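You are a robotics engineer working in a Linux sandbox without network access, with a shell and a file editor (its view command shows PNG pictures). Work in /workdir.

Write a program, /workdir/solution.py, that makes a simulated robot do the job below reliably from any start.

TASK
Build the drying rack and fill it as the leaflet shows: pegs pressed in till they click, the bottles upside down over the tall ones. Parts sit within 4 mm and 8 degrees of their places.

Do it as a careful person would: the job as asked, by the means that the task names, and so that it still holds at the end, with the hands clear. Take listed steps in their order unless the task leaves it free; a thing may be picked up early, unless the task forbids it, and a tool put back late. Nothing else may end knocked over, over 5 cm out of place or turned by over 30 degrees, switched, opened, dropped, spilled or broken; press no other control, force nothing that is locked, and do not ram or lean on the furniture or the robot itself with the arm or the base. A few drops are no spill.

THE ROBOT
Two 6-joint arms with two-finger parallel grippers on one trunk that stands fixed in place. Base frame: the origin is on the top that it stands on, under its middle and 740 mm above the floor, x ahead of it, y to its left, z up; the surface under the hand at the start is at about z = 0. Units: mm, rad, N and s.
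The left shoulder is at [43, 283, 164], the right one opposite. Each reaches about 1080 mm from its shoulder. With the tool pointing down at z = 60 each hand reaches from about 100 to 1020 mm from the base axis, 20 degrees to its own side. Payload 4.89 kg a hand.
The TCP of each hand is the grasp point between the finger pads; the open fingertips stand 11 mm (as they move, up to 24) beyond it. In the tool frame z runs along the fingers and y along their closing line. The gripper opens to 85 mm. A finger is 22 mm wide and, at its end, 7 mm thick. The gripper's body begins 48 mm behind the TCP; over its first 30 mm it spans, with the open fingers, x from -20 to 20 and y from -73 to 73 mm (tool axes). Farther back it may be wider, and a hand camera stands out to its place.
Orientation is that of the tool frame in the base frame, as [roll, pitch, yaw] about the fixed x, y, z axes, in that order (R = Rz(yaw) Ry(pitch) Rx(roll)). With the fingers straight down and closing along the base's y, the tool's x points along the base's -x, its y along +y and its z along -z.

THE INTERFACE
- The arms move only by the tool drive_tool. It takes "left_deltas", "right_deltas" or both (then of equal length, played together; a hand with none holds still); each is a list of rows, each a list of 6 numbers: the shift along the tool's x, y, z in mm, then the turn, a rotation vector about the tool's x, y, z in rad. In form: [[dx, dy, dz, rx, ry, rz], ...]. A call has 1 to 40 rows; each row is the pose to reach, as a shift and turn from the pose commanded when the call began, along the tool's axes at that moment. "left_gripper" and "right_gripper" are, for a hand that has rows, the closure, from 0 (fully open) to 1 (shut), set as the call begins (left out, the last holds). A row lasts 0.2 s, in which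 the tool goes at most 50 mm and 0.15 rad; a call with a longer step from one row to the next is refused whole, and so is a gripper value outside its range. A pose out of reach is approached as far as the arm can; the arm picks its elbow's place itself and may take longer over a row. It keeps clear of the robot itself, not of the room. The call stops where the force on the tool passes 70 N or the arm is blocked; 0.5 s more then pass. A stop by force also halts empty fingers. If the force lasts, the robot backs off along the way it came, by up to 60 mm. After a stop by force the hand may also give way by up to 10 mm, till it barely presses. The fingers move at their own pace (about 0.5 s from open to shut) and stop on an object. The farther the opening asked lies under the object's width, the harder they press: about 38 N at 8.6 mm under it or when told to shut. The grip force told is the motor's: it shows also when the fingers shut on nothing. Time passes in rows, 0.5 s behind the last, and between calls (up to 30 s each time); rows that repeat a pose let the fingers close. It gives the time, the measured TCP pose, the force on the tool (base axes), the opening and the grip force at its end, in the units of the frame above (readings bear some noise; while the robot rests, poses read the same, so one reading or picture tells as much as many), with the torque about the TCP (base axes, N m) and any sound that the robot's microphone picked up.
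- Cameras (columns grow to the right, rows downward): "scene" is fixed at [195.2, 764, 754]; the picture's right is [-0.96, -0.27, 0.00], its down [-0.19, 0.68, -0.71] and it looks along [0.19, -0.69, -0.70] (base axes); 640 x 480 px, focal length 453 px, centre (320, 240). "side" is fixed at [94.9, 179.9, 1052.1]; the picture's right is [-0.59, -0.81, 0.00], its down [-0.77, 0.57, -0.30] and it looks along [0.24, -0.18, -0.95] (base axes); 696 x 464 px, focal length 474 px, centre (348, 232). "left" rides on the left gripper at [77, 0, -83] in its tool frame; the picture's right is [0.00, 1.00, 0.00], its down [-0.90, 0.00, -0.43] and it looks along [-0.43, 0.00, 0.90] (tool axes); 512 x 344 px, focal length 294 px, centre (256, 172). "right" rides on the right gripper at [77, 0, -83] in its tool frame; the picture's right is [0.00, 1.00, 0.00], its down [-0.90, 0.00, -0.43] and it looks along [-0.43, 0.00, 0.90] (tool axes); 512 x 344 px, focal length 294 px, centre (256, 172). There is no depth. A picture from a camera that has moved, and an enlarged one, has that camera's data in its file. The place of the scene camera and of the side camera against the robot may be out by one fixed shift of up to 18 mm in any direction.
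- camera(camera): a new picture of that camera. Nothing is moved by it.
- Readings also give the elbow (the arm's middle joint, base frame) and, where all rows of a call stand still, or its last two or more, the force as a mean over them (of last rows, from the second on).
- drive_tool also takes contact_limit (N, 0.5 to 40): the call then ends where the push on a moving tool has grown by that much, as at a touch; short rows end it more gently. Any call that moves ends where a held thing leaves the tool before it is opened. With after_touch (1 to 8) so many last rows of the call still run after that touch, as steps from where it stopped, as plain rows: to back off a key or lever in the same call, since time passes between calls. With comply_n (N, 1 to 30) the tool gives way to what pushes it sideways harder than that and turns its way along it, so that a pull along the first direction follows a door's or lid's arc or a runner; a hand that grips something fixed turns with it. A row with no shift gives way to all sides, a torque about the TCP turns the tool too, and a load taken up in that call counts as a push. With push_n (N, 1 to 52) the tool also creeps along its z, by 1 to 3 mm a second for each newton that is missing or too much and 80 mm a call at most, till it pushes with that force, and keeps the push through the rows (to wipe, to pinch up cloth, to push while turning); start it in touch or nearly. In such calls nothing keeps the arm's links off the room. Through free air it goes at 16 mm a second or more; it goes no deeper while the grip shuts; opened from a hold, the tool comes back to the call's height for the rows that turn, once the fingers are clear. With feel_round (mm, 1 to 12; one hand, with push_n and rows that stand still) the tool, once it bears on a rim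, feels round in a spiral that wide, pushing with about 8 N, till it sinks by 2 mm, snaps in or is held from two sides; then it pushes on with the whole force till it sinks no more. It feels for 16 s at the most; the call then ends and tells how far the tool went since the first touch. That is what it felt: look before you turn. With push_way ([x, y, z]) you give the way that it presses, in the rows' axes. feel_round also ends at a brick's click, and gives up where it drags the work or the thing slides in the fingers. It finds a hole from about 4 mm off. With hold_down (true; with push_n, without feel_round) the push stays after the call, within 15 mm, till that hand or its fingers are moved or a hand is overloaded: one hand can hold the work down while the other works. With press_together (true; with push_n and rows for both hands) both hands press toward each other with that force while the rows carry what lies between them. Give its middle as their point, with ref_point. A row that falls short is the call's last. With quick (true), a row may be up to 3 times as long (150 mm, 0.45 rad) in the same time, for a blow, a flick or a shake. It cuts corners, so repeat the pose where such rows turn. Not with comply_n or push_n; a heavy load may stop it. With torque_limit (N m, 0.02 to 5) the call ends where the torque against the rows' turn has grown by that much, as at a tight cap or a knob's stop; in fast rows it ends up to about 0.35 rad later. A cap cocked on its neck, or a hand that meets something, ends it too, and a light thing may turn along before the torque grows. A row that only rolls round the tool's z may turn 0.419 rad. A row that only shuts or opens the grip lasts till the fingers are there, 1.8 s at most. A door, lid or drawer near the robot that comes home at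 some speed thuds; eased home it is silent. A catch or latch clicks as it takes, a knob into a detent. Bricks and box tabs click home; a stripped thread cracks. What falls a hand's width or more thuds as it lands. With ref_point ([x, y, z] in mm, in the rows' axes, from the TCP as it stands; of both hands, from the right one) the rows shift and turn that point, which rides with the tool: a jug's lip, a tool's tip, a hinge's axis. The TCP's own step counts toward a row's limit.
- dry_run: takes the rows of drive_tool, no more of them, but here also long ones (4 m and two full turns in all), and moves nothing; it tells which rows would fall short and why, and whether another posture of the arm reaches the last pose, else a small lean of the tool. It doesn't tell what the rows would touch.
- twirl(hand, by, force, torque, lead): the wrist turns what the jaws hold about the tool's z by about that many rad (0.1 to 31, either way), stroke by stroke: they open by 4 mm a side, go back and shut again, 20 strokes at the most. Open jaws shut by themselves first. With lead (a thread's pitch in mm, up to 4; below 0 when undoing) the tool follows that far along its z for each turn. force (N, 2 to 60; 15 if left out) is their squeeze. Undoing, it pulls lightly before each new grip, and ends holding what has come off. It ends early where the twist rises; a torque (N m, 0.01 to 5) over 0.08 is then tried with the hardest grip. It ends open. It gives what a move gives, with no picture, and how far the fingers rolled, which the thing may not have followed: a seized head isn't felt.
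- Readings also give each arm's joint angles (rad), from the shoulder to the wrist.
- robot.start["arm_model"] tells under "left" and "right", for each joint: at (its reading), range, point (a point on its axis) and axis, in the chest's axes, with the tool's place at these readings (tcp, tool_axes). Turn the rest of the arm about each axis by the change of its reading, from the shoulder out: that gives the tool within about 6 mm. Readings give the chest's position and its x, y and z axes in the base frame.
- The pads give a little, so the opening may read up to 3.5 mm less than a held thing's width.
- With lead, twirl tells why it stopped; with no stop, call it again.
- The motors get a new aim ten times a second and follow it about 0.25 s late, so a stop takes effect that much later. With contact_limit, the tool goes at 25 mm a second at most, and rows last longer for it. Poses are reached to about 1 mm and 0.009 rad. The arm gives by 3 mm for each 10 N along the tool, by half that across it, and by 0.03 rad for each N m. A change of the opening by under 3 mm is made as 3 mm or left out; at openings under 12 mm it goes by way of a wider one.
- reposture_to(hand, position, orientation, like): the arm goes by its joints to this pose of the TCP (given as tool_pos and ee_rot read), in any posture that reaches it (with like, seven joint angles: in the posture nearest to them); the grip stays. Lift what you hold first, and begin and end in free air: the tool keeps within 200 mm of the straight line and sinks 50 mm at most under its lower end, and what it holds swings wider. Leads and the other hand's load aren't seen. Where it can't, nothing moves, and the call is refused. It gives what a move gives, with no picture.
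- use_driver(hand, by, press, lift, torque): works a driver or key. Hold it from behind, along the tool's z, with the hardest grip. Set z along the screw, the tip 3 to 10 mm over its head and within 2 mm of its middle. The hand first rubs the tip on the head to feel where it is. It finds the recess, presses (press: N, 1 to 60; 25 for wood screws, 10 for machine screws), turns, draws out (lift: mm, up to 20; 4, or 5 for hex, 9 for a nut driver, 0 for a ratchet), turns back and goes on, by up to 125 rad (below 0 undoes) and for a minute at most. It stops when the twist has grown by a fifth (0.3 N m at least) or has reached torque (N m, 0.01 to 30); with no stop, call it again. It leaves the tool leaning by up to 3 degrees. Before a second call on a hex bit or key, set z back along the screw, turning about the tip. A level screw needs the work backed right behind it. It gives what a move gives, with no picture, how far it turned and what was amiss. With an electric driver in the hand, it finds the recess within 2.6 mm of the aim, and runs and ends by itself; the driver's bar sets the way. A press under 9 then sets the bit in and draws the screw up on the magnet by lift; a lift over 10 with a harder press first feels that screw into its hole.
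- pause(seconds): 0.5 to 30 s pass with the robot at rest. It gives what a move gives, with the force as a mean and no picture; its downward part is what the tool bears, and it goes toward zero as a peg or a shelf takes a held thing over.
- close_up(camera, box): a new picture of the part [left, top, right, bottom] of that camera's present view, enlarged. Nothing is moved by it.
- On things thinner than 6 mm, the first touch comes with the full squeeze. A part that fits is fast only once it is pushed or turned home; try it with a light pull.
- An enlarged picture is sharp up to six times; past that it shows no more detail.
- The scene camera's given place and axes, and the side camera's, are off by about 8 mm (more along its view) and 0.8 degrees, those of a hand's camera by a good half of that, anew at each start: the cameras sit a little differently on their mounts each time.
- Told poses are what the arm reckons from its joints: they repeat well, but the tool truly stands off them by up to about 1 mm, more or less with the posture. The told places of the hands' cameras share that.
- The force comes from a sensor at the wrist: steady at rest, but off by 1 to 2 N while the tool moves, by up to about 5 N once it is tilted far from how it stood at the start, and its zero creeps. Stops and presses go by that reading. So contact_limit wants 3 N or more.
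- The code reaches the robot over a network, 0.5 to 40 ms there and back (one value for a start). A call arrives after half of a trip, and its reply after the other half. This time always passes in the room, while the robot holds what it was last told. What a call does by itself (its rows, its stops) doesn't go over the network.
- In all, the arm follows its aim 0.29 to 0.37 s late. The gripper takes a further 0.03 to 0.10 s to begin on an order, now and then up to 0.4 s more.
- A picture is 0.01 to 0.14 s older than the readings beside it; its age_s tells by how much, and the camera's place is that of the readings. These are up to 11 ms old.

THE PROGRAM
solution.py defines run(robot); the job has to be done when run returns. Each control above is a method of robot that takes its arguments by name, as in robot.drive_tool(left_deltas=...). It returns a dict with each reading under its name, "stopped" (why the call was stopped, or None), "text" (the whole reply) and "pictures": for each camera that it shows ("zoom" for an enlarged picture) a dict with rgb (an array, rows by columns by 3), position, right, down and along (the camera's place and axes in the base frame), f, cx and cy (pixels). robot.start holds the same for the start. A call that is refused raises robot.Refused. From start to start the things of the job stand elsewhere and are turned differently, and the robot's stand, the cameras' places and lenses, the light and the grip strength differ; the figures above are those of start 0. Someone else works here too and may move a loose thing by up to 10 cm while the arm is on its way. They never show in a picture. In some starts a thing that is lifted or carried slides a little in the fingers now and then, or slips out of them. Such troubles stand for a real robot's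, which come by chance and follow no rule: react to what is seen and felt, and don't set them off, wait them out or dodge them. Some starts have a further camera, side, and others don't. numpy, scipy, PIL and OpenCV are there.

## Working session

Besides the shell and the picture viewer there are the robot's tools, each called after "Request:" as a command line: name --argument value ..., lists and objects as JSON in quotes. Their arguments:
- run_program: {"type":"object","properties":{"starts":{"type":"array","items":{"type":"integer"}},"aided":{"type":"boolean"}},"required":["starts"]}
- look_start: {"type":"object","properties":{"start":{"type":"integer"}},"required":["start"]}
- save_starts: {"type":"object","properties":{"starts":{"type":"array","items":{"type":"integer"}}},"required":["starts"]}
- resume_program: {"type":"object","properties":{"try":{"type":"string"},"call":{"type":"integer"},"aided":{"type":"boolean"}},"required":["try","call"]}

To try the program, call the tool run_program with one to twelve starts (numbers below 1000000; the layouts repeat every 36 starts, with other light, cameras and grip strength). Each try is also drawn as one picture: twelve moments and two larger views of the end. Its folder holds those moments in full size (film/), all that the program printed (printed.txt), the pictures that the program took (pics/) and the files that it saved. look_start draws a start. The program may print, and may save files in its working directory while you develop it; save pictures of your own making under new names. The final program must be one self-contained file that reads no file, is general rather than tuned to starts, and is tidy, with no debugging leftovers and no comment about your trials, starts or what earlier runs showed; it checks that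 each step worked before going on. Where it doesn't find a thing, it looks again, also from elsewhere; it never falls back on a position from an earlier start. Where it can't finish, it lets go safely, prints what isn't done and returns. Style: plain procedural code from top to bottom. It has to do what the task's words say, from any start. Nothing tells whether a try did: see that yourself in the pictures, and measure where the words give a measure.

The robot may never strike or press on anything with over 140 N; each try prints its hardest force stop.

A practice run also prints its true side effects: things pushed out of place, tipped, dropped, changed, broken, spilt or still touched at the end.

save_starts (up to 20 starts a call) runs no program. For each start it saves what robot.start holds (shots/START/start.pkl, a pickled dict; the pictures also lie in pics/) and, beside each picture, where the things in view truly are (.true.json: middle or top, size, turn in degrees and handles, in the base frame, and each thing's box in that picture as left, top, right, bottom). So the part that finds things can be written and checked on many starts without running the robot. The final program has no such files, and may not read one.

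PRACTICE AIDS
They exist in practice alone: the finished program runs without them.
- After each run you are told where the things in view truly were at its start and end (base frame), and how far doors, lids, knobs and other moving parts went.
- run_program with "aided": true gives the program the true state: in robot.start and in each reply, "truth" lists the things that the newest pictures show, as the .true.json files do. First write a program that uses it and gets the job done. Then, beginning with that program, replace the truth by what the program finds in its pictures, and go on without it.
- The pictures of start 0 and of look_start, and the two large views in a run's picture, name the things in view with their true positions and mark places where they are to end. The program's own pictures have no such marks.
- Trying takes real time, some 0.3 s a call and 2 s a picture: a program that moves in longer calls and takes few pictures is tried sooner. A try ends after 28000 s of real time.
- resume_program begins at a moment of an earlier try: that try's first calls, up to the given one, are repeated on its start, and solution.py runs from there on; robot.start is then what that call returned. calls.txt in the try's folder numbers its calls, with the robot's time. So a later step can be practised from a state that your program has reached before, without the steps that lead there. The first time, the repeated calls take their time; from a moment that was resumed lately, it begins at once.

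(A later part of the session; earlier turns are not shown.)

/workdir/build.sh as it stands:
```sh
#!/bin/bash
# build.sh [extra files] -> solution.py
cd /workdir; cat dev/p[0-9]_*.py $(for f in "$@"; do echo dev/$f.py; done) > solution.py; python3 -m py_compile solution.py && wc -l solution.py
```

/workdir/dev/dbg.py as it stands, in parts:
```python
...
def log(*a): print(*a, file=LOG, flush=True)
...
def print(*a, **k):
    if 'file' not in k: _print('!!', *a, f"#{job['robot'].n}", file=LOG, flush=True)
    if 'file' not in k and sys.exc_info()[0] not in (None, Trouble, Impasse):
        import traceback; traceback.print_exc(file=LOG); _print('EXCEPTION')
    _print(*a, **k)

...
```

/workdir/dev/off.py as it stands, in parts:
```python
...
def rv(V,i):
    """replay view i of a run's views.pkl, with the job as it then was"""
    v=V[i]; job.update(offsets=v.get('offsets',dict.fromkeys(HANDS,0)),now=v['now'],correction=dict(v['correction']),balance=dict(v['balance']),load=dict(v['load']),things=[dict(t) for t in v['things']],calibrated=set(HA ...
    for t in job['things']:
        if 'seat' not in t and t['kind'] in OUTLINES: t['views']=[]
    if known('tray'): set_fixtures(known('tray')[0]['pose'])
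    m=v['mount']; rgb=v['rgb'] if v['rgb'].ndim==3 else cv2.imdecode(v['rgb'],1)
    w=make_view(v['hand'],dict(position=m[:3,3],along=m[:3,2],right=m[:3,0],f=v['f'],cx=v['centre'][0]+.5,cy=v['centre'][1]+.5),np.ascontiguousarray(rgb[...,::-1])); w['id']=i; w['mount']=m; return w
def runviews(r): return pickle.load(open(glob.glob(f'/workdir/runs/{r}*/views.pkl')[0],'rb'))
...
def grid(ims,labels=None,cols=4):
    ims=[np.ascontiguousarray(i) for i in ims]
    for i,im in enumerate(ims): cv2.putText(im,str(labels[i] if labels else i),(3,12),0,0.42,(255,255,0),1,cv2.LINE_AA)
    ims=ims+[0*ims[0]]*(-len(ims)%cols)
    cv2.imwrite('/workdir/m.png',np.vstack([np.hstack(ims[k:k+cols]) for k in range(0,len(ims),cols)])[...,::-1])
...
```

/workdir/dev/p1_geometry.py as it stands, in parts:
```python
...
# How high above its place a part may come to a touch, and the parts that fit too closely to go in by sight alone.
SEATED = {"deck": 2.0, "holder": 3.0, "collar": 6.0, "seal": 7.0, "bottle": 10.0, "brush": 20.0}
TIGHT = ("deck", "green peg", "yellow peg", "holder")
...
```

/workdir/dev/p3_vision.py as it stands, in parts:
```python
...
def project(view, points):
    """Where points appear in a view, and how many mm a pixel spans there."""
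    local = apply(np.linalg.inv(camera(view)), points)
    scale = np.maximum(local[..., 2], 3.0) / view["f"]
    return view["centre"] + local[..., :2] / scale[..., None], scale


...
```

Request:
run_program --starts '[72005,72402,72799,73196,73602,74001]'

```text
start 72005: the program ran to its end; ended at 1215 s after 964 calls; force stops 0; side effects: none; picture: runs/050_start72005/film.png
truly, at the start (base frame, mm): white peg deck middle [439.0, 277.0, 24.0], turned 0.0 degrees; small blue bottle middle [414.0, -200.0, 62.0], turned -104.0 degrees; small blue bottle middle [443.0, -321.0, 62.0], turned -169.0 degrees; small blue bottle middle [453.0, -417.0, 62.0], turned 120.0 degrees; black collar middle [165.0, 292.0, 9.0], turned -57.0 degrees; orange seal middle [315.0, -200.0, 17.0], turned -90.0 degrees; black collar middle [292.0, 170.0, 15.0], turned -176.0 degrees; orange seal middle [315.0, -275.0, 17.0], turned -90.0 degrees; teal brush holder middle [235.0, -411.0, 37.0], turned 85.0 degrees; pink neck brush middle [382.0, -355.0, 70.0], turned -90.0 degrees; tall green peg middle [230.0, -190.0, 51.0], turned -90.0 degrees; tall green peg middle [230.0, -245.0, 51.0], turned -90.0 degrees; tall green peg middle [230.0, -300.0, 51.0], turned -90.0 degrees; short yellow peg middle [275.0, 236.0, 12.0], turned 161.0 degrees; short yellow peg middle [172.0, 366.0, 6.0], turned 79.0 degrees; short yellow peg middle [262.0, 347.0, 12.0], turned 38.0 degrees
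truly, at the end (base frame, mm): white peg deck middle [321.0, -17.0, 36.0], turned -90.0 degrees; small blue bottle middle [360.0, 67.0, 79.0], turned -121.0 degrees; small blue bottle middle [361.0, 8.0, 79.0], turned -10.0 degrees; small blue bottle middle [361.0, -49.0, 79.0], turned 13.0 degrees; black collar middle [279.0, 10.0, 32.0], turned -103.0 degrees; orange seal middle [279.0, -43.0, 26.0], turned -61.0 degrees; black collar middle [279.0, 63.0, 32.0], turned 169.0 degrees; orange seal middle [279.0, -98.0, 26.0], turned -45.0 degrees; teal brush holder middle [361.0, -102.0, 54.0], turned 116.0 degrees; pink neck brush middle [361.0, -101.0, 91.0], turned -30.0 degrees; tall green peg middle [361.0, 67.0, 67.0], turned -75.0 degrees; tall green peg middle [361.0, 9.0, 67.0], turned -60.0 degrees; tall green peg middle [361.0, -49.0, 67.0], turned -75.0 degrees; short yellow peg middle [279.0, 10.0, 48.0], turned -175.0 degrees; short yellow peg middle [279.0, -98.0, 48.0], turned 49.0 degrees; short yellow peg middle [279.0, -44.0, 48.0], turned -138.0 degrees
Trouble: the left arm was stopped: stopped in row 7 (left hand): the held thing left the tool; the commanded pose is now the measured one.
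Trouble: the deck has slipped out of the left hand.
Trouble: the deck has slid in the left hand.
The rack is built and filled.

start 72402: the program ran to its end; ended at 1297 s after 947 calls; force stops 0; side effects: none; picture: runs/050_start72402/film.png
truly, at the start (base frame, mm): white peg deck middle [410.0, 300.0, 24.0], turned -90.0 degrees; small blue bottle middle [486.0, 21.0, 62.0], turned 96.0 degrees; small blue bottle middle [385.0, -228.0, 62.0], turned -174.0 degrees; small blue bottle middle [423.0, -437.0, 21.0], turned -171.0 degrees; black collar middle [281.0, 375.0, 15.0], turned -173.0 degrees; orange seal middle [315.0, -150.0, 17.0], turned -90.0 degrees; black collar middle [185.0, 30.0, 13.0], turned 143.0 degrees; orange seal middle [315.0, -225.0, 17.0], turned -90.0 degrees; teal brush holder middle [126.0, -244.0, 31.0], turned -91.0 degrees; pink neck brush middle [382.0, -305.0, 70.0], turned -90.0 degrees; tall green peg middle [230.0, -140.0, 51.0], turned -90.0 degrees; tall green peg middle [230.0, -195.0, 51.0], turned -90.0 degrees; tall green peg middle [230.0, -250.0, 51.0], turned -90.0 degrees; short yellow peg middle [236.0, 320.0, 12.0], turned -60.0 degrees; short yellow peg middle [196.0, 399.0, 12.0], turned 107.0 degrees; short yellow peg middle [228.0, 367.0, 12.0], turned 61.0 degrees
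truly, at the end (base frame, mm): white peg deck middle [320.0, 32.0, 36.0], turned -90.0 degrees; small blue bottle middle [361.0, 116.0, 79.0], turned 53.0 degrees; small blue bottle middle [360.0, 58.0, 79.0], turned -22.0 degrees; small blue bottle middle [361.0, 0.0, 79.0], turned -120.0 degrees; black collar middle [279.0, 60.0, 32.0], turned 172.0 degrees; orange seal middle [279.0, 5.0, 26.0], turned -45.0 degrees; black collar middle [278.0, 113.0, 32.0], turned -171.0 degrees; orange seal middle [278.0, -48.0, 26.0], turned -62.0 degrees; teal brush holder middle [360.0, -52.0, 54.0], turned -62.0 degrees; pink neck brush middle [360.0, -53.0, 91.0], turned -45.0 degrees; tall green peg middle [361.0, 116.0, 67.0], turned -75.0 degrees; tall green peg middle [361.0, 58.0, 67.0], turned -76.0 degrees; tall green peg middle [360.0, 0.0, 67.0], turned -60.0 degrees; short yellow peg middle [278.0, 5.0, 48.0], turned 122.0 degrees; short yellow peg middle [279.0, 60.0, 48.0], turned 83.0 degrees; short yellow peg middle [278.0, -49.0, 48.0], turned -26.0 degrees
Trouble: the yellow peg is no longer where it was.
The rack is built and filled.

start 72799: the program ran to its end; ended at 1365 s after 1004 calls; force stops 0; side effects: none; picture: runs/050_start72799/film.png
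truly, at the start (base frame, mm): white peg deck middle [360.0, 250.0, 24.0], turned -90.0 degrees; small blue bottle middle [434.0, -126.0, 62.0], turned 50.0 degrees; small blue bottle middle [388.0, -272.0, 62.0], turned 125.0 degrees; small blue bottle middle [392.0, -377.0, 62.0], turned 77.0 degrees; black collar middle [247.0, 243.0, 15.0], turned -80.0 degrees; orange seal middle [265.0, -200.0, 17.0], turned -90.0 degrees; black collar middle [180.0, 177.0, 15.0], turned 2.0 degrees; orange seal middle [265.0, -275.0, 17.0], turned -90.0 degrees; teal brush holder middle [250.0, -396.0, 37.0], turned 151.0 degrees; pink neck brush middle [332.0, -355.0, 70.0], turned -90.0 degrees; tall green peg middle [180.0, -190.0, 51.0], turned -90.0 degrees; tall green peg middle [180.0, -245.0, 51.0], turned -90.0 degrees; tall green peg middle [180.0, -300.0, 51.0], turned -90.0 degrees; short yellow peg middle [116.0, 321.0, 6.0], turned -21.0 degrees; short yellow peg middle [129.0, 240.0, 6.0], turned -145.0 degrees; short yellow peg middle [203.0, 233.0, 12.0], turned 50.0 degrees
truly, at the end (base frame, mm): white peg deck middle [269.0, -18.0, 36.0], turned -90.0 degrees; small blue bottle middle [310.0, 66.0, 79.0], turned 99.0 degrees; small blue bottle middle [309.0, 8.0, 79.0], turned 23.0 degrees; small blue bottle middle [309.0, -49.0, 79.0], turned 78.0 degrees; black collar middle [227.0, 9.0, 32.0], turned -96.0 degrees; orange seal middle [226.0, -45.0, 26.0], turned -64.0 degrees; black collar middle [227.0, 63.0, 32.0], turned -44.0 degrees; orange seal middle [227.0, -98.0, 26.0], turned -61.0 degrees; teal brush holder middle [308.0, -103.0, 54.0], turned -165.0 degrees; pink neck brush middle [308.0, -103.0, 91.0], turned -31.0 degrees; tall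 green peg middle [309.0, 66.0, 67.0], turned -76.0 degrees; tall green peg middle [309.0, 8.0, 67.0], turned -105.0 degrees; tall green peg middle [308.0, -50.0, 67.0], turned -75.0 degrees; short yellow peg middle [226.0, -98.0, 48.0], turned 13.0 degrees; short yellow peg middle [226.0, -44.0, 48.0], turned 3.0 degrees; short yellow peg middle [227.0, 10.0, 48.0], turned 42.0 degrees
Trouble: the deck has slid in the left hand.
The rack is built and filled.

start 73196: the program ran to its end; ended at 1157 s after 927 calls; force stops 0; side effects: none; picture: runs/050_start73196/film.png
truly, at the start (base frame, mm): white peg deck middle [410.0, 250.0, 24.0], turned -90.0 degrees; small blue bottle middle [439.0, -157.0, 62.0], turned 45.0 degrees; small blue bottle middle [440.0, -254.0, 62.0], turned -126.0 degrees; small blue bottle middle [456.0, -378.0, 62.0], turned 37.0 degrees; black collar middle [278.0, 333.0, 15.0], turned 59.0 degrees; orange seal middle [315.0, -200.0, 17.0], turned -90.0 degrees; black collar middle [269.0, 223.0, 15.0], turned 87.0 degrees; orange seal middle [315.0, -275.0, 17.0], turned -90.0 degrees; teal brush holder middle [284.0, -340.0, 37.0], turned 38.0 degrees; pink neck brush middle [382.0, -355.0, 70.0], turned -90.0 degrees; tall green peg middle [230.0, -190.0, 51.0], turned -90.0 degrees; tall green peg middle [230.0, -245.0, 51.0], turned -90.0 degrees; tall green peg middle [230.0, -300.0, 51.0], turned -90.0 degrees; short yellow peg middle [305.0, 272.0, 12.0], turned -5.0 degrees; short yellow peg middle [177.0, 250.0, 9.0], turned 132.0 degrees; short yellow peg middle [197.0, 331.0, 12.0], turned 30.0 degrees
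truly, at the end (base frame, mm): white peg deck middle [319.0, -18.0, 36.0], turned -90.0 degrees; small blue bottle middle [360.0, 66.0, 79.0], turned 60.0 degrees; small blue bottle middle [359.0, 8.0, 79.0], turned -83.0 degrees; small blue bottle middle [359.0, -50.0, 79.0], turned 110.0 degrees; black collar middle [278.0, 9.0, 32.0], turned 45.0 degrees; orange seal middle [277.0, -45.0, 26.0], turned -60.0 degrees; black collar middle [276.0, 63.0, 32.0], turned 86.0 degrees; orange seal middle [277.0, -99.0, 26.0], turned -60.0 degrees; teal brush holder middle [359.0, -103.0, 54.0], turned 56.0 degrees; pink neck brush middle [359.0, -104.0, 91.0], turned -29.0 degrees; tall green peg middle [359.0, 66.0, 67.0], turned -76.0 degrees; tall green peg middle [359.0, 8.0, 67.0], turned -61.0 degrees; short yellow peg middle [277.0, -45.0, 48.0], turned 162.0 degrees; short yellow peg middle [277.0, 9.0, 48.0], turned 62.0 degrees; short yellow peg middle [277.0, -99.0, 48.0], turned -2.0 degrees; short yellow peg middle [277.0, 63.0, 48.0], turned 94.0 degrees
Trouble: the yellow peg has slid in the right hand.
Trouble: the bottle has slid in the left hand.
The rack is built and filled.

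start 73602: the program ran to its end; ended at 1239 s after 920 calls; force stops 0; side effects: none; picture: runs/050_start73602/film.png
truly, at the start (base frame, mm): white peg deck middle [410.0, 300.0, 24.0], turned -90.0 degrees; small blue bottle middle [478.0, 31.0, 62.0], turned -3.0 degrees; small blue bottle middle [385.0, -200.0, 62.0], turned 112.0 degrees; small blue bottle middle [348.0, -428.0, 21.0], turned 176.0 degrees; black collar middle [298.0, 364.0, 15.0], turned -171.0 degrees; orange seal middle [315.0, -150.0, 17.0], turned -90.0 degrees; black collar middle [296.0, 220.0, 15.0], turned -135.0 degrees; orange seal middle [315.0, -225.0, 17.0], turned -90.0 degrees; teal brush holder middle [169.0, -243.0, 31.0], turned 34.0 degrees; pink neck brush middle [382.0, -305.0, 70.0], turned -90.0 degrees; tall green peg middle [230.0, -140.0, 51.0], turned -90.0 degrees; tall green peg middle [230.0, -195.0, 51.0], turned -90.0 degrees; tall green peg middle [230.0, -250.0, 51.0], turned -90.0 degrees; short yellow peg middle [164.0, 358.0, 6.0], turned -30.0 degrees; short yellow peg middle [303.0, 289.0, 12.0], turned -123.0 degrees; short yellow peg middle [177.0, 287.0, 8.0], turned 52.0 degrees
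truly, at the end (base frame, mm): white peg deck middle [320.0, 30.0, 36.0], turned -90.0 degrees; small blue bottle middle [361.0, 115.0, 79.0], turned 138.0 degrees; small blue bottle middle [360.0, 56.0, 79.0], turned 53.0 degrees; small blue bottle middle [359.0, -2.0, 79.0], turned 117.0 degrees; black collar middle [279.0, 57.0, 32.0], turned -177.0 degrees; orange seal middle [278.0, 3.0, 26.0], turned -45.0 degrees; black collar middle [279.0, 111.0, 32.0], turned -164.0 degrees; orange seal middle [278.0, -50.0, 26.0], turned -27.0 degrees; teal brush holder middle [361.0, -55.0, 54.0], turned 64.0 degrees; pink neck brush middle [359.0, -56.0, 91.0], turned -46.0 degrees; tall green peg middle [361.0, 114.0, 67.0], turned -75.0 degrees; tall green peg middle [361.0, 56.0, 67.0], turned -75.0 degrees; tall green peg middle [360.0, -2.0, 67.0], turned -59.0 degrees; short yellow peg middle [279.0, -51.0, 49.0], turned 174.0 degrees; short yellow peg middle [279.0, 57.0, 48.0], turned -176.0 degrees; short yellow peg middle [279.0, 3.0, 48.0], turned 91.0 degrees
Trouble: the left arm fell short of its goal.
The rack is built and filled.

start 74001: the program ran to its end; ended at 1312 s after 977 calls; force stops 0; side effects: none; picture: runs/050_start74001/film.png
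truly, at the start (base frame, mm): white peg deck middle [410.0, 250.0, 24.0], turned -90.0 degrees; small blue bottle middle [449.0, -37.0, 62.0], turned -179.0 degrees; small blue bottle middle [373.0, -412.0, 62.0], turned -87.0 degrees; small blue bottle middle [462.0, -402.0, 62.0], turned -143.0 degrees; black collar middle [287.0, 310.0, 15.0], turned -90.0 degrees; orange seal middle [315.0, -200.0, 17.0], turned -90.0 degrees; black collar middle [199.0, 42.0, 15.0], turned -98.0 degrees; orange seal middle [315.0, -275.0, 17.0], turned -90.0 degrees; teal brush holder middle [76.0, -295.0, 31.0], turned 137.0 degrees; pink neck brush middle [382.0, -355.0, 70.0], turned -90.0 degrees; tall green peg middle [230.0, -190.0, 51.0], turned -90.0 degrees; tall green peg middle [230.0, -245.0, 51.0], turned -90.0 degrees; tall green peg middle [230.0, -300.0, 51.0], turned -90.0 degrees; short yellow peg middle [283.0, 367.0, 12.0], turned 14.0 degrees; short yellow peg middle [193.0, 245.0, 12.0], turned 179.0 degrees; short yellow peg middle [165.0, 295.0, 6.0], turned 130.0 degrees
truly, at the end (base frame, mm): white peg deck middle [321.0, -18.0, 36.0], turned -90.0 degrees; small blue bottle middle [362.0, 65.0, 79.0], turned -61.0 degrees; small blue bottle middle [361.0, 8.0, 79.0], turned 177.0 degrees; small blue bottle middle [361.0, -51.0, 79.0], turned -83.0 degrees; black collar middle [279.0, 10.0, 32.0], turned -104.0 degrees; orange seal middle [279.0, -45.0, 26.0], turned -45.0 degrees; black collar middle [279.0, 63.0, 32.0], turned -97.0 degrees; orange seal middle [278.0, -100.0, 26.0], turned -45.0 degrees; pink neck brush middle [360.0, -104.0, 91.0], turned -30.0 degrees; tall green peg middle [361.0, 66.0, 67.0], turned -75.0 degrees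; tall green peg middle [361.0, 8.0, 67.0], turned -60.0 degrees; tall green peg middle [361.0, -50.0, 67.0], turned -60.0 degrees; short yellow peg middle [279.0, -45.0, 48.0], turned 92.0 degrees; short yellow peg middle [279.0, 63.0, 48.0], turned -57.0 degrees; short yellow peg middle [279.0, 9.0, 48.0], turned -120.0 degrees; short yellow peg middle [279.0, -99.0, 48.0], turned -78.0 degrees
Trouble: the deck is no longer where it was.
Trouble: the holder does not sit as it should.
Trouble: the collar is no longer where it was.
The rack is built and filled.
```

```bash
cd /workdir; grep -B24 -A10 "holder does not sit" runs/050_start74001/log.txt | grep -v detour | cut -c1-180; grep -B6 -A4 "fell short" runs/050_start73602/log.txt | cut -c1-330; ls runs/050_start74001/film
```

```text
  scan v90 left {'holder': 1, 'collar': 2, 'seal': 2, 'bottle': 3, 'brush': 1}
  scan v91 left {'holder': 1, 'collar': 2, 'seal': 2, 'bottle': 3, 'brush': 1}
  plan holder [  75.56 -295.85   31.09] z[-0.01  0.    1.  ] m0.89: left put lean 15 pitch 15 grip [-1.75  0.    4.7 ] open 40.5
  scan v92 left {'holder': 1, 'collar': 2, 'seal': 2, 'bottle': 3, 'brush': 1}
   fit take holder v[93] [  75.87 -295.15   31.77] d[0.1  0.28 0.3 ] 0.2deg m0.82 s0.95 
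   fit take holder v[90, 91, 93] [  75.61 -295.71   31.13] d[-0.16 -0.28 -0.35] 0.2deg m0.85 s1.00 
   fit take holder v[94] [  75.84 -295.4    31.39] d[0.23 0.31 0.26] 0.4deg m0.83 s0.81 
   fit take holder v[90, 91, 93, 94] [  75.65 -295.7    31.11] d[ 0.04  0.01 -0.02] 0.1deg m0.84 s1.00 
   close left True err [ 0.05 -0.08 -0.75] gap 31.6 grip 19.0 F [-0.2, 0.3, 1.1]
put ['left', (40, -85)] #541 t747
   fit check_grip holder v[95] [354.85 -81.97 167.57] d[0.01 0.2  0.05] 0.4deg m0.84 s0.24 
   fit refit_deck deck v[96] [320.48 -18.94  23.57] d[-0.06  0.62 -0.01] 0.0deg m0.85 s0.34 
   #553 left {'contact_limit': 5.0} pos [ 359.1 -100.9   62. ] F [ 0.4 -0.5  2.6] gap 31.6 grip 19.7 | stopped in row 7 (left hand): touch
   let go at [ 359.89 -103.94   57.2 ] tilt 0.1 lean 15 F [0.4, -0.5, 2.6]
   fit refit_deck deck v[97] [320.12 -17.98  23.56] d[-0.35  0.96 -0.  ] 0.0deg m0.81 s0.35 
   fit is_seated holder v[97] [ 360.17 -109.05   54.36] d[ 0.35 -5.93  0.05] 0.1deg m0.62 s0.78 
   seated holder (40, -85) False
   fit refit_deck deck v[98] [319.94 -18.6   23.56] d[-0.19 -0.62 -0.  ] 0.0deg m0.80 s0.46 
   fit is_seated holder v[98] [ 359.81 -106.72   54.32] d[ 0.21 -2.96  0.01] 0.0deg m0.39 s0.78 
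   seated holder (40, -85) False
!! Trouble: the holder does not sit as it should. #565
survey [] #565 t769
  scan v99 right {'collar': 2, 'seal': 2, 'bottle': 3, 'brush': 1}
  scan v100 left {'holder': 1, 'collar': 2, 'seal': 2, 'bottle': 3, 'brush': 1}
   fit refit_deck deck v[101] [320.13 -18.52  23.57] d[0.2  0.08 0.  ] 0.0deg m0.84 s0.46 
   fit is_seated holder v[101] [ 359.89 -107.34   54.31] d[ 0.12 -3.65  0.  ] 0.0deg m0.61 s0.80 
   seated holder (40, -85) False
take ['holder', (40, -85)] #580 t780
  plan holder [ 359.25 -109.67   54.37] z[ 0.03  0.01 -1.  ] m0.86: right hand over lean 2 pitch 180 grip [ 0.    0.   17.97] open 40.5
   fit take yellow peg v[67, 69, 70] [176.4  286.85   7.68] d[-0.06  0.07 -0.04] 0.2deg m0.88 s1.00 
   close left True err [ 0.09 -0.01 -0.1 ] gap 12.7 grip 39.7 F [0.9, 1.5, -1.2]
hand_over ['left'] #413 t486
   fit find_in_hand yellow peg v[71, 72] [271.31 164.34 419.23] d[ 0.43 -0.01  0.39] 1.1deg m0.89 s0.59 
   close right True err [-0.39 -0.3   0.64] gap 12.5 grip 40.7 F [0.2, -2.3, -0.4]
   #425 left {} pos [308.9 174.1 384.3] F [ 2.5  3.8 -1.4] gap 22.8 grip 0.1 | left hand out of reach, approached as far as the arm can: row 1 (row 1: the arm would meet the other arm; short by 9.0 mm and 0.0 rad)
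!! Trouble: the left arm fell short of its goal. #425
put ['right', (-42, -27)] #425 t507
   detour right n3 effort 3.9/0.8 top 447 back 222 patience 25 load yellow peg
   fit check_grip yellow peg v[73] [279.29   1.91 163.2 ] d[ 0.24 -0.56 -0.44] 0.6deg m0.86 s0.55 
   fit refit_deck deck v[74] [320.97  29.88  23.66] d[ 0.22 -0.29  0.01] 0.0deg m0.84 s0.73 
00_0s.png
01_45s.png
02_99s.png
03_149s.png
04_216s.png
05_305s.png
06_476s.png
07_658s.png
08_816s.png
09_956s.png
10_1179s.png
11_1312s.png
```

View /workdir/runs/050_start74001/film.png

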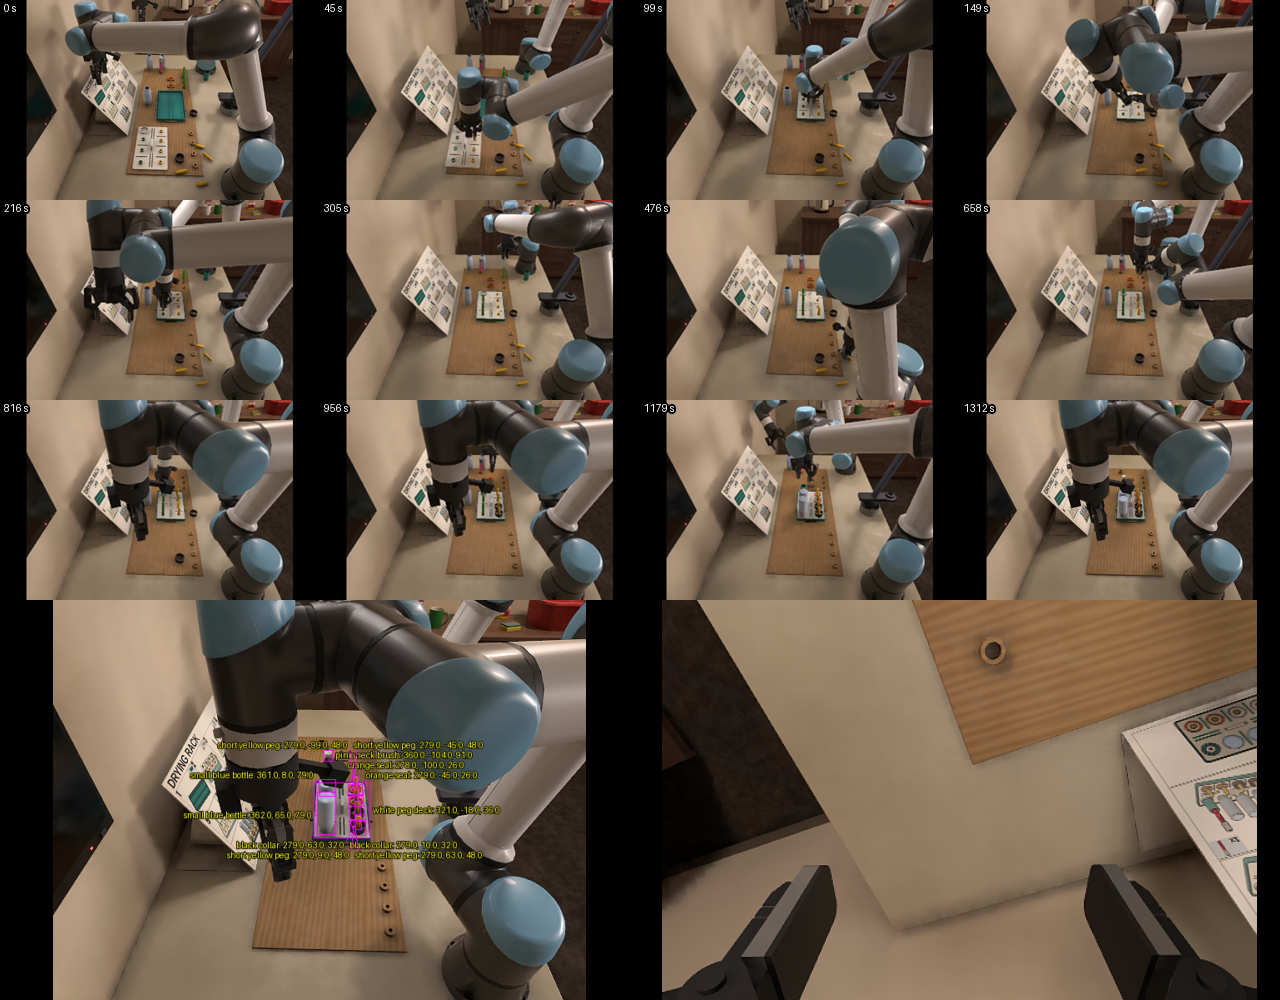

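```bash
cd /workdir && grep -A40 "holder does not sit" runs/050_start74001/log.txt | grep -v detour | cut -c1-180 | tail -n +8 | head -26; cat > /tmp/t30.py <<'EOF'
exec(open('/workdir/dev/off.py').read())
V=runviews('050_start74001'); ims=[]; ids=[97,98,100,101,102,len(V)-2,len(V)-1]
for i in ids:
    v=rv(V,i); q,s=project(v,[(360,-104,50)]); h=55/s[0]; q=q[0]
    M=np.float32([[150/h,0,-(q[0]-h)*150/h],[0,150/h,-(q[1]-h)*150/h]]); ims.append(cv2.warpAffine(v['rgb'],M,(300,300),flags=cv2.INTER_CUBIC))
grid(ims,ids)
EOF
python3 /tmp/t30.py
```

```text
take ['holder', (40, -85)] #580 t780
  plan holder [ 359.25 -109.67   54.37] z[ 0.03  0.01 -1.  ] m0.86: right hand over lean 2 pitch 180 grip [ 0.    0.   17.97] open 40.5
  scan v102 right {'holder': 1, 'collar': 2, 'seal': 2, 'bottle': 3, 'brush': 1}
  scan v103 right {'holder': 1, 'collar': 2, 'seal': 2, 'bottle': 3, 'brush': 1}
   upended holder
  plan holder [ 361.11 -107.4    56.18] z[-0.04 -0.09  0.99] m0.55: right put lean 6 pitch 0 grip [0.   0.   4.47] open 40.5
  scan v104 right {'holder': 1, 'collar': 2, 'seal': 2, 'bottle': 3, 'brush': 1}
   fit take holder v[105] [ 360.52 -105.95   56.18] d[-0.25  0.73 -0.07] 1.2deg m0.75 s0.81 
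   fit take holder v[102, 103, 105] [ 360.28 -106.46   56.15] d[-0.49  0.23 -0.1 ] 1.0deg m0.73 s0.81 
   fit take holder v[106] [ 360.99 -105.77   55.63] d[ 0.71  0.69 -0.52] 0.6deg m0.78 s0.81 
   fit take holder v[102, 103, 105, 106] [ 360.35 -106.46   56.24] d[ 0.07 -0.    0.09] 0.1deg m0.73 s0.81 
   close right True err [ 0.13 -0.66 -0.19] gap 32.8 grip 25.9 F [-0.2, -0.2, 0.8]
put ['right', (40, -85)] #605 t818
   fit check_grip holder v[107] [ 360.59 -102.95  171.09] d[0.17 0.14 0.15] 0.2deg m0.82 s0.37 
   fit refit_deck deck v[108] [320.9  -18.62  23.56] d[ 0.77 -0.1  -0.  ] 0.0deg m0.81 s0.77 
   #617 right {'contact_limit': 5.0} pos [ 361.2 -103.8   59.6] F [-1.   1.1  1.8] gap 32.8 grip 26.0 | stopped in row 7 (right hand): touch
   let go at [ 361.28 -103.69   54.94] tilt 0.2 lean 0 F [-1.0, 1.1, 1.8]
   fit refit_deck deck v[109] [320.62 -18.8   23.56] d[-0.28 -0.18 -0.  ] 0.0deg m0.81 s0.77 
   fit is_seated holder v[109] [ 361.12 -103.51   54.31] d[ 0.45  0.27 -0.  ] 0.0deg m0.74 s0.80 
   seated holder (40, -85) True
checkpoint 8 call 624 time 834.3
take ['collar', (-42, 81)] #624 t834
  plan collar [191.97  47.64   9.  ] z[ 0. -0.  1.] m0.77: left put lean 0 pitch 0 grip [ 0.    0.   19.47] open 47.4
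  scan v110 left {'collar': 2, 'seal': 2, 'bottle': 3, 'brush': 1}
!! Trouble: the collar is no longer where it was. #629
survey [] #629 t838
```

View /workdir/m.png

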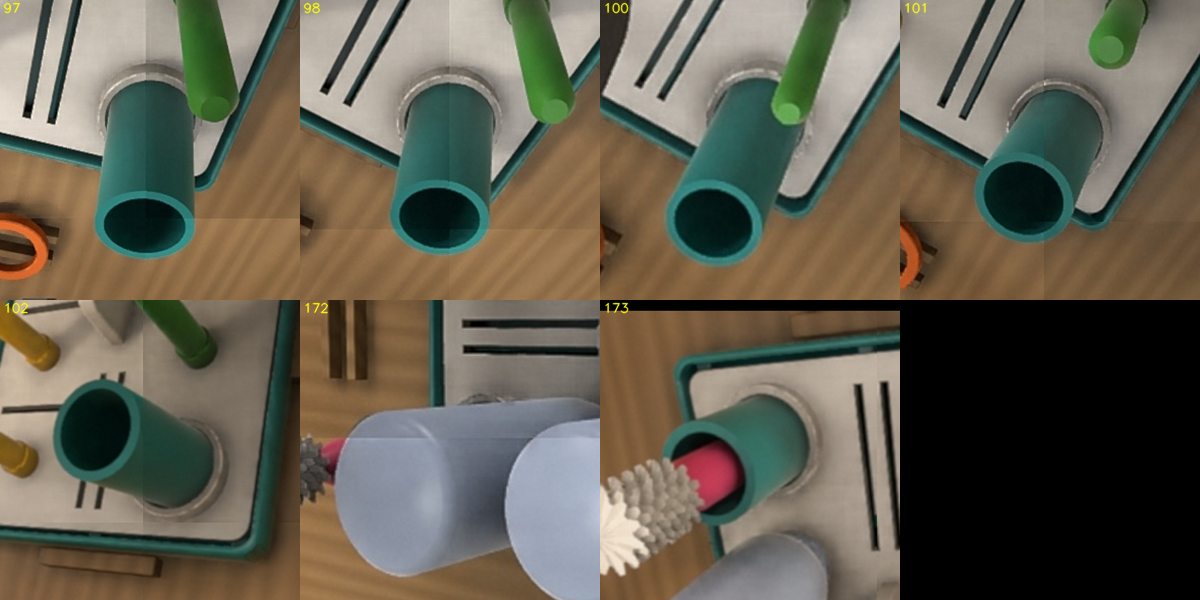

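```bash
cd /workdir && cat > /tmp/t31.py <<'EOF'
import re,glob,numpy as np,collections
np.set_printoptions(suppress=True,precision=1,linewidth=200)
D=collections.defaultdict(list)
for f in sorted(glob.glob('/workdir/runs/03[6-9]*/log.txt')+glob.glob('/workdir/runs/0[45]*/log.txt')):
    k=None; deck=23.6
    for l in open(f):
        if l.startswith('take'): k=l.split("'")[1]
        if l.startswith(('put','lay_aside')): mode=l[:3]
        if 'fit refit_deck' in l: deck=float(re.search(r'\] \[([^\]]*)\]',l).group(1).split()[2])
        if 'let go at' in l and mode=='put': D[k].append(float(re.search(r'\[([^\]]*)\]',l).group(1).split()[2])-deck)
for k,h in (('holder',30.75),('seal',3),('deck',0),('collar',9)): print(k,np.sort(np.array(D[k])-h)[[0,len(D[k])//2]],np.sort(np.array(D[k])-h)[-16:])
EOF
python3 /tmp/t31.py; grep -h "fell short" -B1 runs/0{38,39,40,42,43,49,50}*/log.txt | grep -v "^--" | cut -c1-260
```

```text
holder [-0.6  0.3] [0.6 0.6 0.6 0.6 0.7 0.7 0.8 0.8 0.9 0.9 1.  1.  1.3 1.5 1.6 2.9]
seal [-2.6 -1.1] [2.  2.1 2.1 2.3 2.3 2.3 2.4 2.4 2.4 2.5 2.5 2.5 2.5 2.8 3.1 3.7]
deck [-1.8 -0.4] [-0.1 -0.1 -0.1 -0.1  0.   0.   0.   0.   0.1  0.1  0.1  0.1  0.3  0.5  0.8  1.9]
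collar [-2.5 -1. ] [-0.5 -0.5 -0.5 -0.5 -0.5 -0.5 -0.4 -0.4 -0.3 -0.2 -0.1 -0.1  0.1  0.1  0.5  0.9]
   #425 left {} pos [308.9 174.1 384.3] F [ 2.5  3.8 -1.4] gap 22.8 grip 0.1 | left hand out of reach, approached as far as the arm can: row 1 (row 1: the arm would meet the other arm; short by 9.0 mm and 0.0 rad)
!! Trouble: the left arm fell short of its goal. #425
```

```bash
cd /workdir && sed -i 's/SEATED = {"deck": 2.0, "holder": 3.0,/SEATED = {"deck": 2.0, "holder": 2.2,/' dev/p1_geometry.py && grep -n "^SEATED" dev/p1_geometry.py && ./build.sh dbg e7 && python3 -c "print([36*(3100+13*i)+l for i,l in enumerate((22,24,2,19,23,25))])"
```

```text
54:SEATED = {"deck": 2.0, "holder": 2.2, "collar": 6.0, "seal": 7.0, "bottle": 10.0, "brush": 20.0}
2357 solution.py
[111622, 112092, 112538, 113023, 113495, 113965]
```

Request:
run_program --starts '[111622,112092,112538,113023,113495,113965]'

```text
start 111622: the program ran to its end; ended at 1271 s after 986 calls; force stops 0; side effects: none; picture: runs/051_start111622/film.png
truly, at the start (base frame, mm): white peg deck middle [410.0, 250.0, 24.0], turned -90.0 degrees; small blue bottle middle [440.0, -146.0, 62.0], turned -65.0 degrees; small blue bottle middle [120.0, -161.0, 21.0], turned 82.0 degrees; small blue bottle middle [395.0, -266.0, 62.0], turned -82.0 degrees; black collar middle [254.0, 276.0, 15.0], turned 5.0 degrees; orange seal middle [315.0, -200.0, 17.0], turned -90.0 degrees; black collar middle [204.0, 115.0, 15.0], turned 153.0 degrees; orange seal middle [315.0, -275.0, 17.0], turned -90.0 degrees; teal brush holder middle [142.0, -266.0, 16.0], turned 78.0 degrees; pink neck brush middle [382.0, -355.0, 70.0], turned -90.0 degrees; tall green peg middle [230.0, -190.0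, 51.0], turned -90.0 degrees; tall green peg middle [230.0, -245.0, 51.0], turned -90.0 degrees; tall green peg middle [230.0, -300.0, 51.0], turned -90.0 degrees; short yellow peg middle [169.0, 291.0, 6.0], turned 103.0 degrees; short yellow peg middle [301.0, 238.0, 12.0], turned 38.0 degrees; short yellow peg middle [167.0, 347.0, 6.0], turned -166.0 degrees
truly, at the end (base frame, mm): white peg deck middle [323.0, -19.0, 36.0], turned -90.0 degrees; small blue bottle middle [364.0, 66.0, 79.0], turned -105.0 degrees; small blue bottle middle [363.0, -51.0, 79.0], turned -138.0 degrees; small blue bottle middle [363.0, 7.0, 79.0], turned -97.0 degrees; black collar middle [280.0, 9.0, 32.0], turned -54.0 degrees; orange seal middle [281.0, -46.0, 26.0], turned -45.0 degrees; black collar middle [281.0, 62.0, 32.0], turned 153.0 degrees; orange seal middle [281.0, -100.0, 26.0], turned -27.0 degrees; teal brush holder middle [363.0, -104.0, 54.0], turned 114.0 degrees; pink neck brush middle [362.0, -105.0, 91.0], turned -33.0 degrees; tall green peg middle [363.0, 65.0, 67.0], turned -75.0 degrees; tall green peg middle [363.0, 7.0, 67.0], turned -61.0 degrees; tall green peg middle [363.0, -51.0, 67.0], turned -60.0 degrees; short yellow peg middle [281.0, -46.0, 48.0], turned -103.0 degrees; short yellow peg middle [281.0, 8.0, 48.0], turned 26.0 degrees; short yellow peg middle [281.0, -100.0, 48.0], turned -91.0 degrees
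Trouble: the left arm was stopped: stopped in row 5 (left hand): the held thing left the tool; the commanded pose is now the measured one.
Trouble: the deck has slipped out of the left hand.
Trouble: the seal has slipped out of the right hand.
Trouble: the seal has slipped out of the right hand.
Trouble: the bottle has slid in the right hand.
The rack is built and filled.

start 112092: the program ran to its end; ended at 1432 s after 1028 calls; force stops 0; side effects: none; picture: runs/051_start112092/film.png
truly, at the start (base frame, mm): white peg deck middle [410.0, 250.0, 24.0], turned -90.0 degrees; small blue bottle middle [451.0, -223.0, 62.0], turned -92.0 degrees; small blue bottle middle [483.0, -496.0, 21.0], turned 174.0 degrees; small blue bottle middle [473.0, -353.0, 62.0], turned 160.0 degrees; black collar middle [270.0, 292.0, 15.0], turned -74.0 degrees; orange seal middle [315.0, -200.0, 17.0], turned -90.0 degrees; black collar middle [188.0, 190.0, 14.0], turned 88.0 degrees; orange seal middle [315.0, -275.0, 17.0], turned -90.0 degrees; teal brush holder middle [144.0, -278.0, 16.0], turned 86.0 degrees; pink neck brush middle [382.0, -355.0, 70.0], turned -90.0 degrees; tall green peg middle [230.0, -190.0, 51.0], turned -90.0 degrees; tall green peg middle [230.0, -245.0, 51.0], turned -90.0 degrees; tall green peg middle [230.0, -300.0, 51.0], turned -90.0 degrees; short yellow peg middle [177.0, 295.0, 8.0], turned -43.0 degrees; short yellow peg middle [246.0, 235.0, 12.0], turned -142.0 degrees; short yellow peg middle [277.0, 356.0, 12.0], turned -56.0 degrees
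truly, at the end (base frame, mm): white peg deck middle [319.0, -21.0, 36.0], turned -90.0 degrees; small blue bottle middle [359.0, 62.0, 79.0], turned -148.0 degrees; small blue bottle middle [359.0, -53.0, 79.0], turned -156.0 degrees; small blue bottle middle [358.0, 4.0, 79.0], turned -27.0 degrees; black collar middle [277.0, 6.0, 32.0], turned -90.0 degrees; orange seal middle [276.0, -48.0, 26.0], turned -121.0 degrees; black collar middle [277.0, 61.0, 32.0], turned 134.0 degrees; orange seal middle [277.0, -102.0, 26.0], turned -107.0 degrees; teal brush holder middle [359.0, -106.0, 54.0], turned 126.0 degrees; pink neck brush middle [359.0, -106.0, 91.0], turned -30.0 degrees; tall green peg middle [359.0, 63.0, 67.0], turned -76.0 degrees; tall green peg middle [359.0, 5.0, 67.0], turned -60.0 degrees; tall green peg middle [359.0, -53.0, 67.0], turned -61.0 degrees; short yellow peg middle [277.0, 6.0, 48.0], turned -171.0 degrees; short yellow peg middle [277.0, -102.0, 48.0], turned 101.0 degrees; short yellow peg middle [277.0, -48.0, 48.0], turned -35.0 degrees
Trouble: the yellow peg lies otherwise than it seemed.
The rack is built and filled.

start 112538: the program ran to its end; ended at 1231 s after 925 calls; force stops 0; side effects: none; picture: runs/051_start112538/film.png
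truly, at the start (base frame, mm): white peg deck middle [427.0, 279.0, 24.0], turned 90.0 degrees; small blue bottle middle [436.0, 60.0, 62.0], turned -95.0 degrees; small blue bottle middle [581.0, -252.0, 21.0], turned -102.0 degrees; small blue bottle middle [467.0, -363.0, 62.0], turned -172.0 degrees; black collar middle [287.0, 337.0, 15.0], turned 28.0 degrees; orange seal middle [315.0, -150.0, 17.0], turned -90.0 degrees; black collar middle [285.0, 180.0, 15.0], turned -92.0 degrees; orange seal middle [315.0, -225.0, 17.0], turned -90.0 degrees; teal brush holder middle [273.0, -353.0, 37.0], turned -172.0 degrees; pink neck brush middle [382.0, -305.0, 70.0], turned -90.0 degrees; tall green peg middle [230.0, -140.0, 51.0], turned -90.0 degrees; tall green peg middle [230.0, -195.0, 51.0], turned -90.0 degrees; tall green peg middle [230.0, -250.0, 51.0], turned -90.0 degrees; short yellow peg middle [177.0, 388.0, 8.0], turned 111.0 degrees; short yellow peg middle [223.0, 363.0, 12.0], turned 40.0 degrees; short yellow peg middle [225.0, 419.0, 12.0], turned -75.0 degrees
truly, at the end (base frame, mm): white peg deck middle [322.0, 31.0, 36.0], turned -90.0 degrees; small blue bottle middle [361.0, 115.0, 79.0], turned -132.0 degrees; small blue bottle middle [362.0, 58.0, 79.0], turned -120.0 degrees; small blue bottle middle [362.0, -1.0, 79.0], turned -38.0 degrees; black collar middle [280.0, 58.0, 32.0], turned 11.0 degrees; orange seal middle [279.0, 4.0, 26.0], turned -45.0 degrees; black collar middle [279.0, 113.0, 32.0], turned -77.0 degrees; orange seal middle [280.0, -49.0, 26.0], turned -45.0 degrees; teal brush holder middle [362.0, -55.0, 54.0], turned -172.0 degrees; pink neck brush middle [361.0, -54.0, 91.0], turned -45.0 degrees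; tall green peg middle [362.0, 115.0, 67.0], turned -76.0 degrees; tall green peg middle [361.0, 57.0, 67.0], turned -76.0 degrees; tall green peg middle [361.0, -1.0, 67.0], turned -60.0 degrees; short yellow peg middle [280.0, 4.0, 48.0], turned 137.0 degrees; short yellow peg middle [280.0, 58.0, 48.0], turned 72.0 degrees; short yellow peg middle [280.0, -51.0, 49.0], turned 14.0 degrees
Trouble: the brush is no longer where it was.
The rack is built and filled.

start 113023: the program ran to its end; ended at 1463 s after 1043 calls; force stops 0; side effects: none; picture: runs/051_start113023/film.png
truly, at the start (base frame, mm): white peg deck middle [410.0, 250.0, 24.0], turned -90.0 degrees; small blue bottle middle [472.0, -117.0, 62.0], turned -20.0 degrees; small blue bottle middle [323.0, -332.0, 62.0], turned -179.0 degrees; small blue bottle middle [389.0, -302.0, 62.0], turned -171.0 degrees; black collar middle [163.0, 272.0, 9.0], turned 92.0 degrees; orange seal middle [315.0, -200.0, 17.0], turned -90.0 degrees; black collar middle [186.0, 386.0, 12.0], turned -84.0 degrees; orange seal middle [315.0, -275.0, 17.0], turned -90.0 degrees; teal brush holder middle [73.0, -306.0, 31.0], turned -134.0 degrees; pink neck brush middle [382.0, -355.0, 70.0], turned -90.0 degrees; tall green peg middle [230.0, -190.0, 51.0], turned -90.0 degrees; tall green peg middle [230.0, -245.0, 51.0], turned -90.0 degrees; tall green peg middle [230.0, -300.0, 51.0], turned -90.0 degrees; short yellow peg middle [254.0, 371.0, 12.0], turned -82.0 degrees; short yellow peg middle [296.0, 327.0, 12.0], turned 46.0 degrees; short yellow peg middle [291.0, 372.0, 12.0], turned 4.0 degrees
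truly, at the end (base frame, mm): white peg deck middle [319.0, -18.0, 36.0], turned -90.0 degrees; small blue bottle middle [359.0, 66.0, 79.0], turned 141.0 degrees; small blue bottle middle [359.0, -51.0, 79.0], turned 156.0 degrees; small blue bottle middle [360.0, 7.0, 79.0], turned 9.0 degrees; black collar middle [277.0, 63.0, 32.0], turned 77.0 degrees; orange seal middle [278.0, -45.0, 26.0], turned -61.0 degrees; black collar middle [277.0, 10.0, 32.0], turned 46.0 degrees; orange seal middle [277.0, -98.0, 26.0], turned -63.0 degrees; teal brush holder middle [358.0, -103.0, 54.0], turned -52.0 degrees; pink neck brush middle [358.0, -104.0, 91.0], turned -31.0 degrees; tall green peg middle [360.0, 66.0, 67.0], turned -76.0 degrees; tall green peg middle [360.0, 8.0, 67.0], turned -61.0 degrees; tall green peg middle [359.0, -50.0, 67.0], turned -61.0 degrees; short yellow peg middle [277.0, -99.0, 48.0], turned -1.0 degrees; short yellow peg middle [277.0, -45.0, 48.0], turned -41.0 degrees; short yellow peg middle [278.0, 9.0, 48.0], turned 64.0 degrees
Trouble: something is in the way to the yellow peg.
Trouble: the yellow peg was missed by the fingers.
Trouble: the right arm was stopped: stopped in row 5 (right hand): the held thing left the tool; the commanded pose is now the measured one.
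Trouble: the collar has slipped out of the right hand.
Trouble: the left arm was stopped: stopped in row 10 (left hand): the held thing left the tool; the commanded pose is now the measured one.
Trouble: the bottle has slipped out of the left hand.
The rack is built and filled.

start 113495: the program ran to its end; ended at 1255 s after 929 calls; force stops 0; side effects: none; picture: runs/051_start113495/film.png
truly, at the start (base frame, mm): white peg deck middle [410.0, 400.0, 24.0], turned -90.0 degrees; small blue bottle middle [414.0, -53.0, 62.0], turned 29.0 degrees; small blue bottle middle [399.0, -150.0, 62.0], turned 24.0 degrees; small blue bottle middle [478.0, -230.0, 62.0], turned -52.0 degrees; black collar middle [220.0, 380.0, 15.0], turned 79.0 degrees; orange seal middle [315.0, -50.0, 17.0], turned -90.0 degrees; black collar middle [219.0, 294.0, 15.0], turned 100.0 degrees; orange seal middle [315.0, -125.0, 17.0], turned -90.0 degrees; teal brush holder middle [277.0, -239.0, 37.0], turned -21.0 degrees; pink neck brush middle [382.0, -205.0, 70.0], turned -90.0 degrees; tall green peg middle [230.0, -40.0, 51.0], turned -90.0 degrees; tall green peg middle [230.0, -95.0, 51.0], turned -90.0 degrees; tall green peg middle [230.0, -150.0, 51.0], turned -90.0 degrees; short yellow peg middle [172.0, 558.0, 6.0], turned -70.0 degrees; short yellow peg middle [277.0, 429.0, 12.0], turned 126.0 degrees; short yellow peg middle [299.0, 507.0, 12.0], turned 120.0 degrees
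truly, at the end (base frame, mm): white peg deck middle [318.0, 132.0, 36.0], turned -90.0 degrees; small blue bottle middle [360.0, 217.0, 79.0], turned 135.0 degrees; small blue bottle middle [359.0, 159.0, 79.0], turned 169.0 degrees; small blue bottle middle [359.0, 101.0, 79.0], turned -143.0 degrees; black collar middle [277.0, 158.0, 32.0], turned 110.0 degrees; orange seal middle [276.0, 105.0, 26.0], turned -60.0 degrees; black collar middle [276.0, 214.0, 32.0], turned 99.0 degrees; orange seal middle [276.0, 51.0, 26.0], turned -60.0 degrees; teal brush holder middle [358.0, 47.0, 54.0], turned 9.0 degrees; pink neck brush middle [357.0, 48.0, 91.0], turned -59.0 degrees; tall green peg middle [358.0, 216.0, 67.0], turned -91.0 degrees; tall green peg middle [358.0, 159.0, 67.0], turned -74.0 degrees; tall green peg middle [358.0, 100.0, 67.0], turned -75.0 degrees; short yellow peg middle [276.0, 106.0, 48.0], turned 67.0 degrees; short yellow peg middle [276.0, 214.0, 48.0], turned 72.0 degrees; short yellow peg middle [276.0, 160.0, 48.0], turned 94.0 degrees
Trouble: the yellow peg is no longer where it was.
The rack is built and filled.

start 113965: the program ran to its end; ended at 1267 s after 982 calls; force stops 0; side effects: none; picture: runs/051_start113965/film.png
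truly, at the start (base frame, mm): white peg deck middle [410.0, 250.0, 24.0], turned -90.0 degrees; small blue bottle middle [471.0, -30.0, 62.0], turned 104.0 degrees; small blue bottle middle [402.0, -301.0, 62.0], turned -66.0 degrees; small blue bottle middle [341.0, -407.0, 62.0], turned -178.0 degrees; black collar middle [288.0, 335.0, 15.0], turned -150.0 degrees; orange seal middle [315.0, -200.0, 17.0], turned -90.0 degrees; black collar middle [189.0, 83.0, 14.0], turned -82.0 degrees; orange seal middle [315.0, -275.0, 17.0], turned -90.0 degrees; teal brush holder middle [155.0, -264.0, 31.0], turned 110.0 degrees; pink neck brush middle [382.0, -355.0, 70.0], turned -90.0 degrees; tall green peg middle [230.0, -190.0, 51.0], turned -90.0 degrees; tall green peg middle [230.0, -245.0, 51.0], turned -90.0 degrees; tall green peg middle [230.0, -300.0, 51.0], turned -90.0 degrees; short yellow peg middle [185.0, 343.0, 6.0], turned -101.0 degrees; short yellow peg middle [168.0, 279.0, 6.0], turned -50.0 degrees; short yellow peg middle [276.0, 280.0, 12.0], turned -128.0 degrees
truly, at the end (base frame, mm): white peg deck middle [320.0, -22.0, 36.0], turned -90.0 degrees; small blue bottle middle [360.0, 62.0, 79.0], turned 61.0 degrees; small blue bottle middle [361.0, 4.0, 79.0], turned -114.0 degrees; small blue bottle middle [361.0, -54.0, 79.0], turned -32.0 degrees; black collar middle [278.0, 5.0, 32.0], turned -166.0 degrees; orange seal middle [279.0, -49.0, 26.0], turned -59.0 degrees; black collar middle [278.0, 58.0, 32.0], turned -68.0 degrees; orange seal middle [278.0, -103.0, 26.0], turned -45.0 degrees; pink neck brush middle [359.0, -107.0, 91.0], turned -30.0 degrees; tall green peg middle [360.0, 62.0, 67.0], turned -75.0 degrees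; tall green peg middle [360.0, 4.0, 67.0], turned -60.0 degrees; tall green peg middle [360.0, -54.0, 67.0], turned -60.0 degrees; short yellow peg middle [278.0, -103.0, 48.0], turned 95.0 degrees; short yellow peg middle [278.0, 5.0, 48.0], turned -45.0 degrees; short yellow peg middle [278.0, 59.0, 48.0], turned 57.0 degrees; short yellow peg middle [278.0, -49.0, 48.0], turned -2.0 degrees
The rack is built and filled.
```

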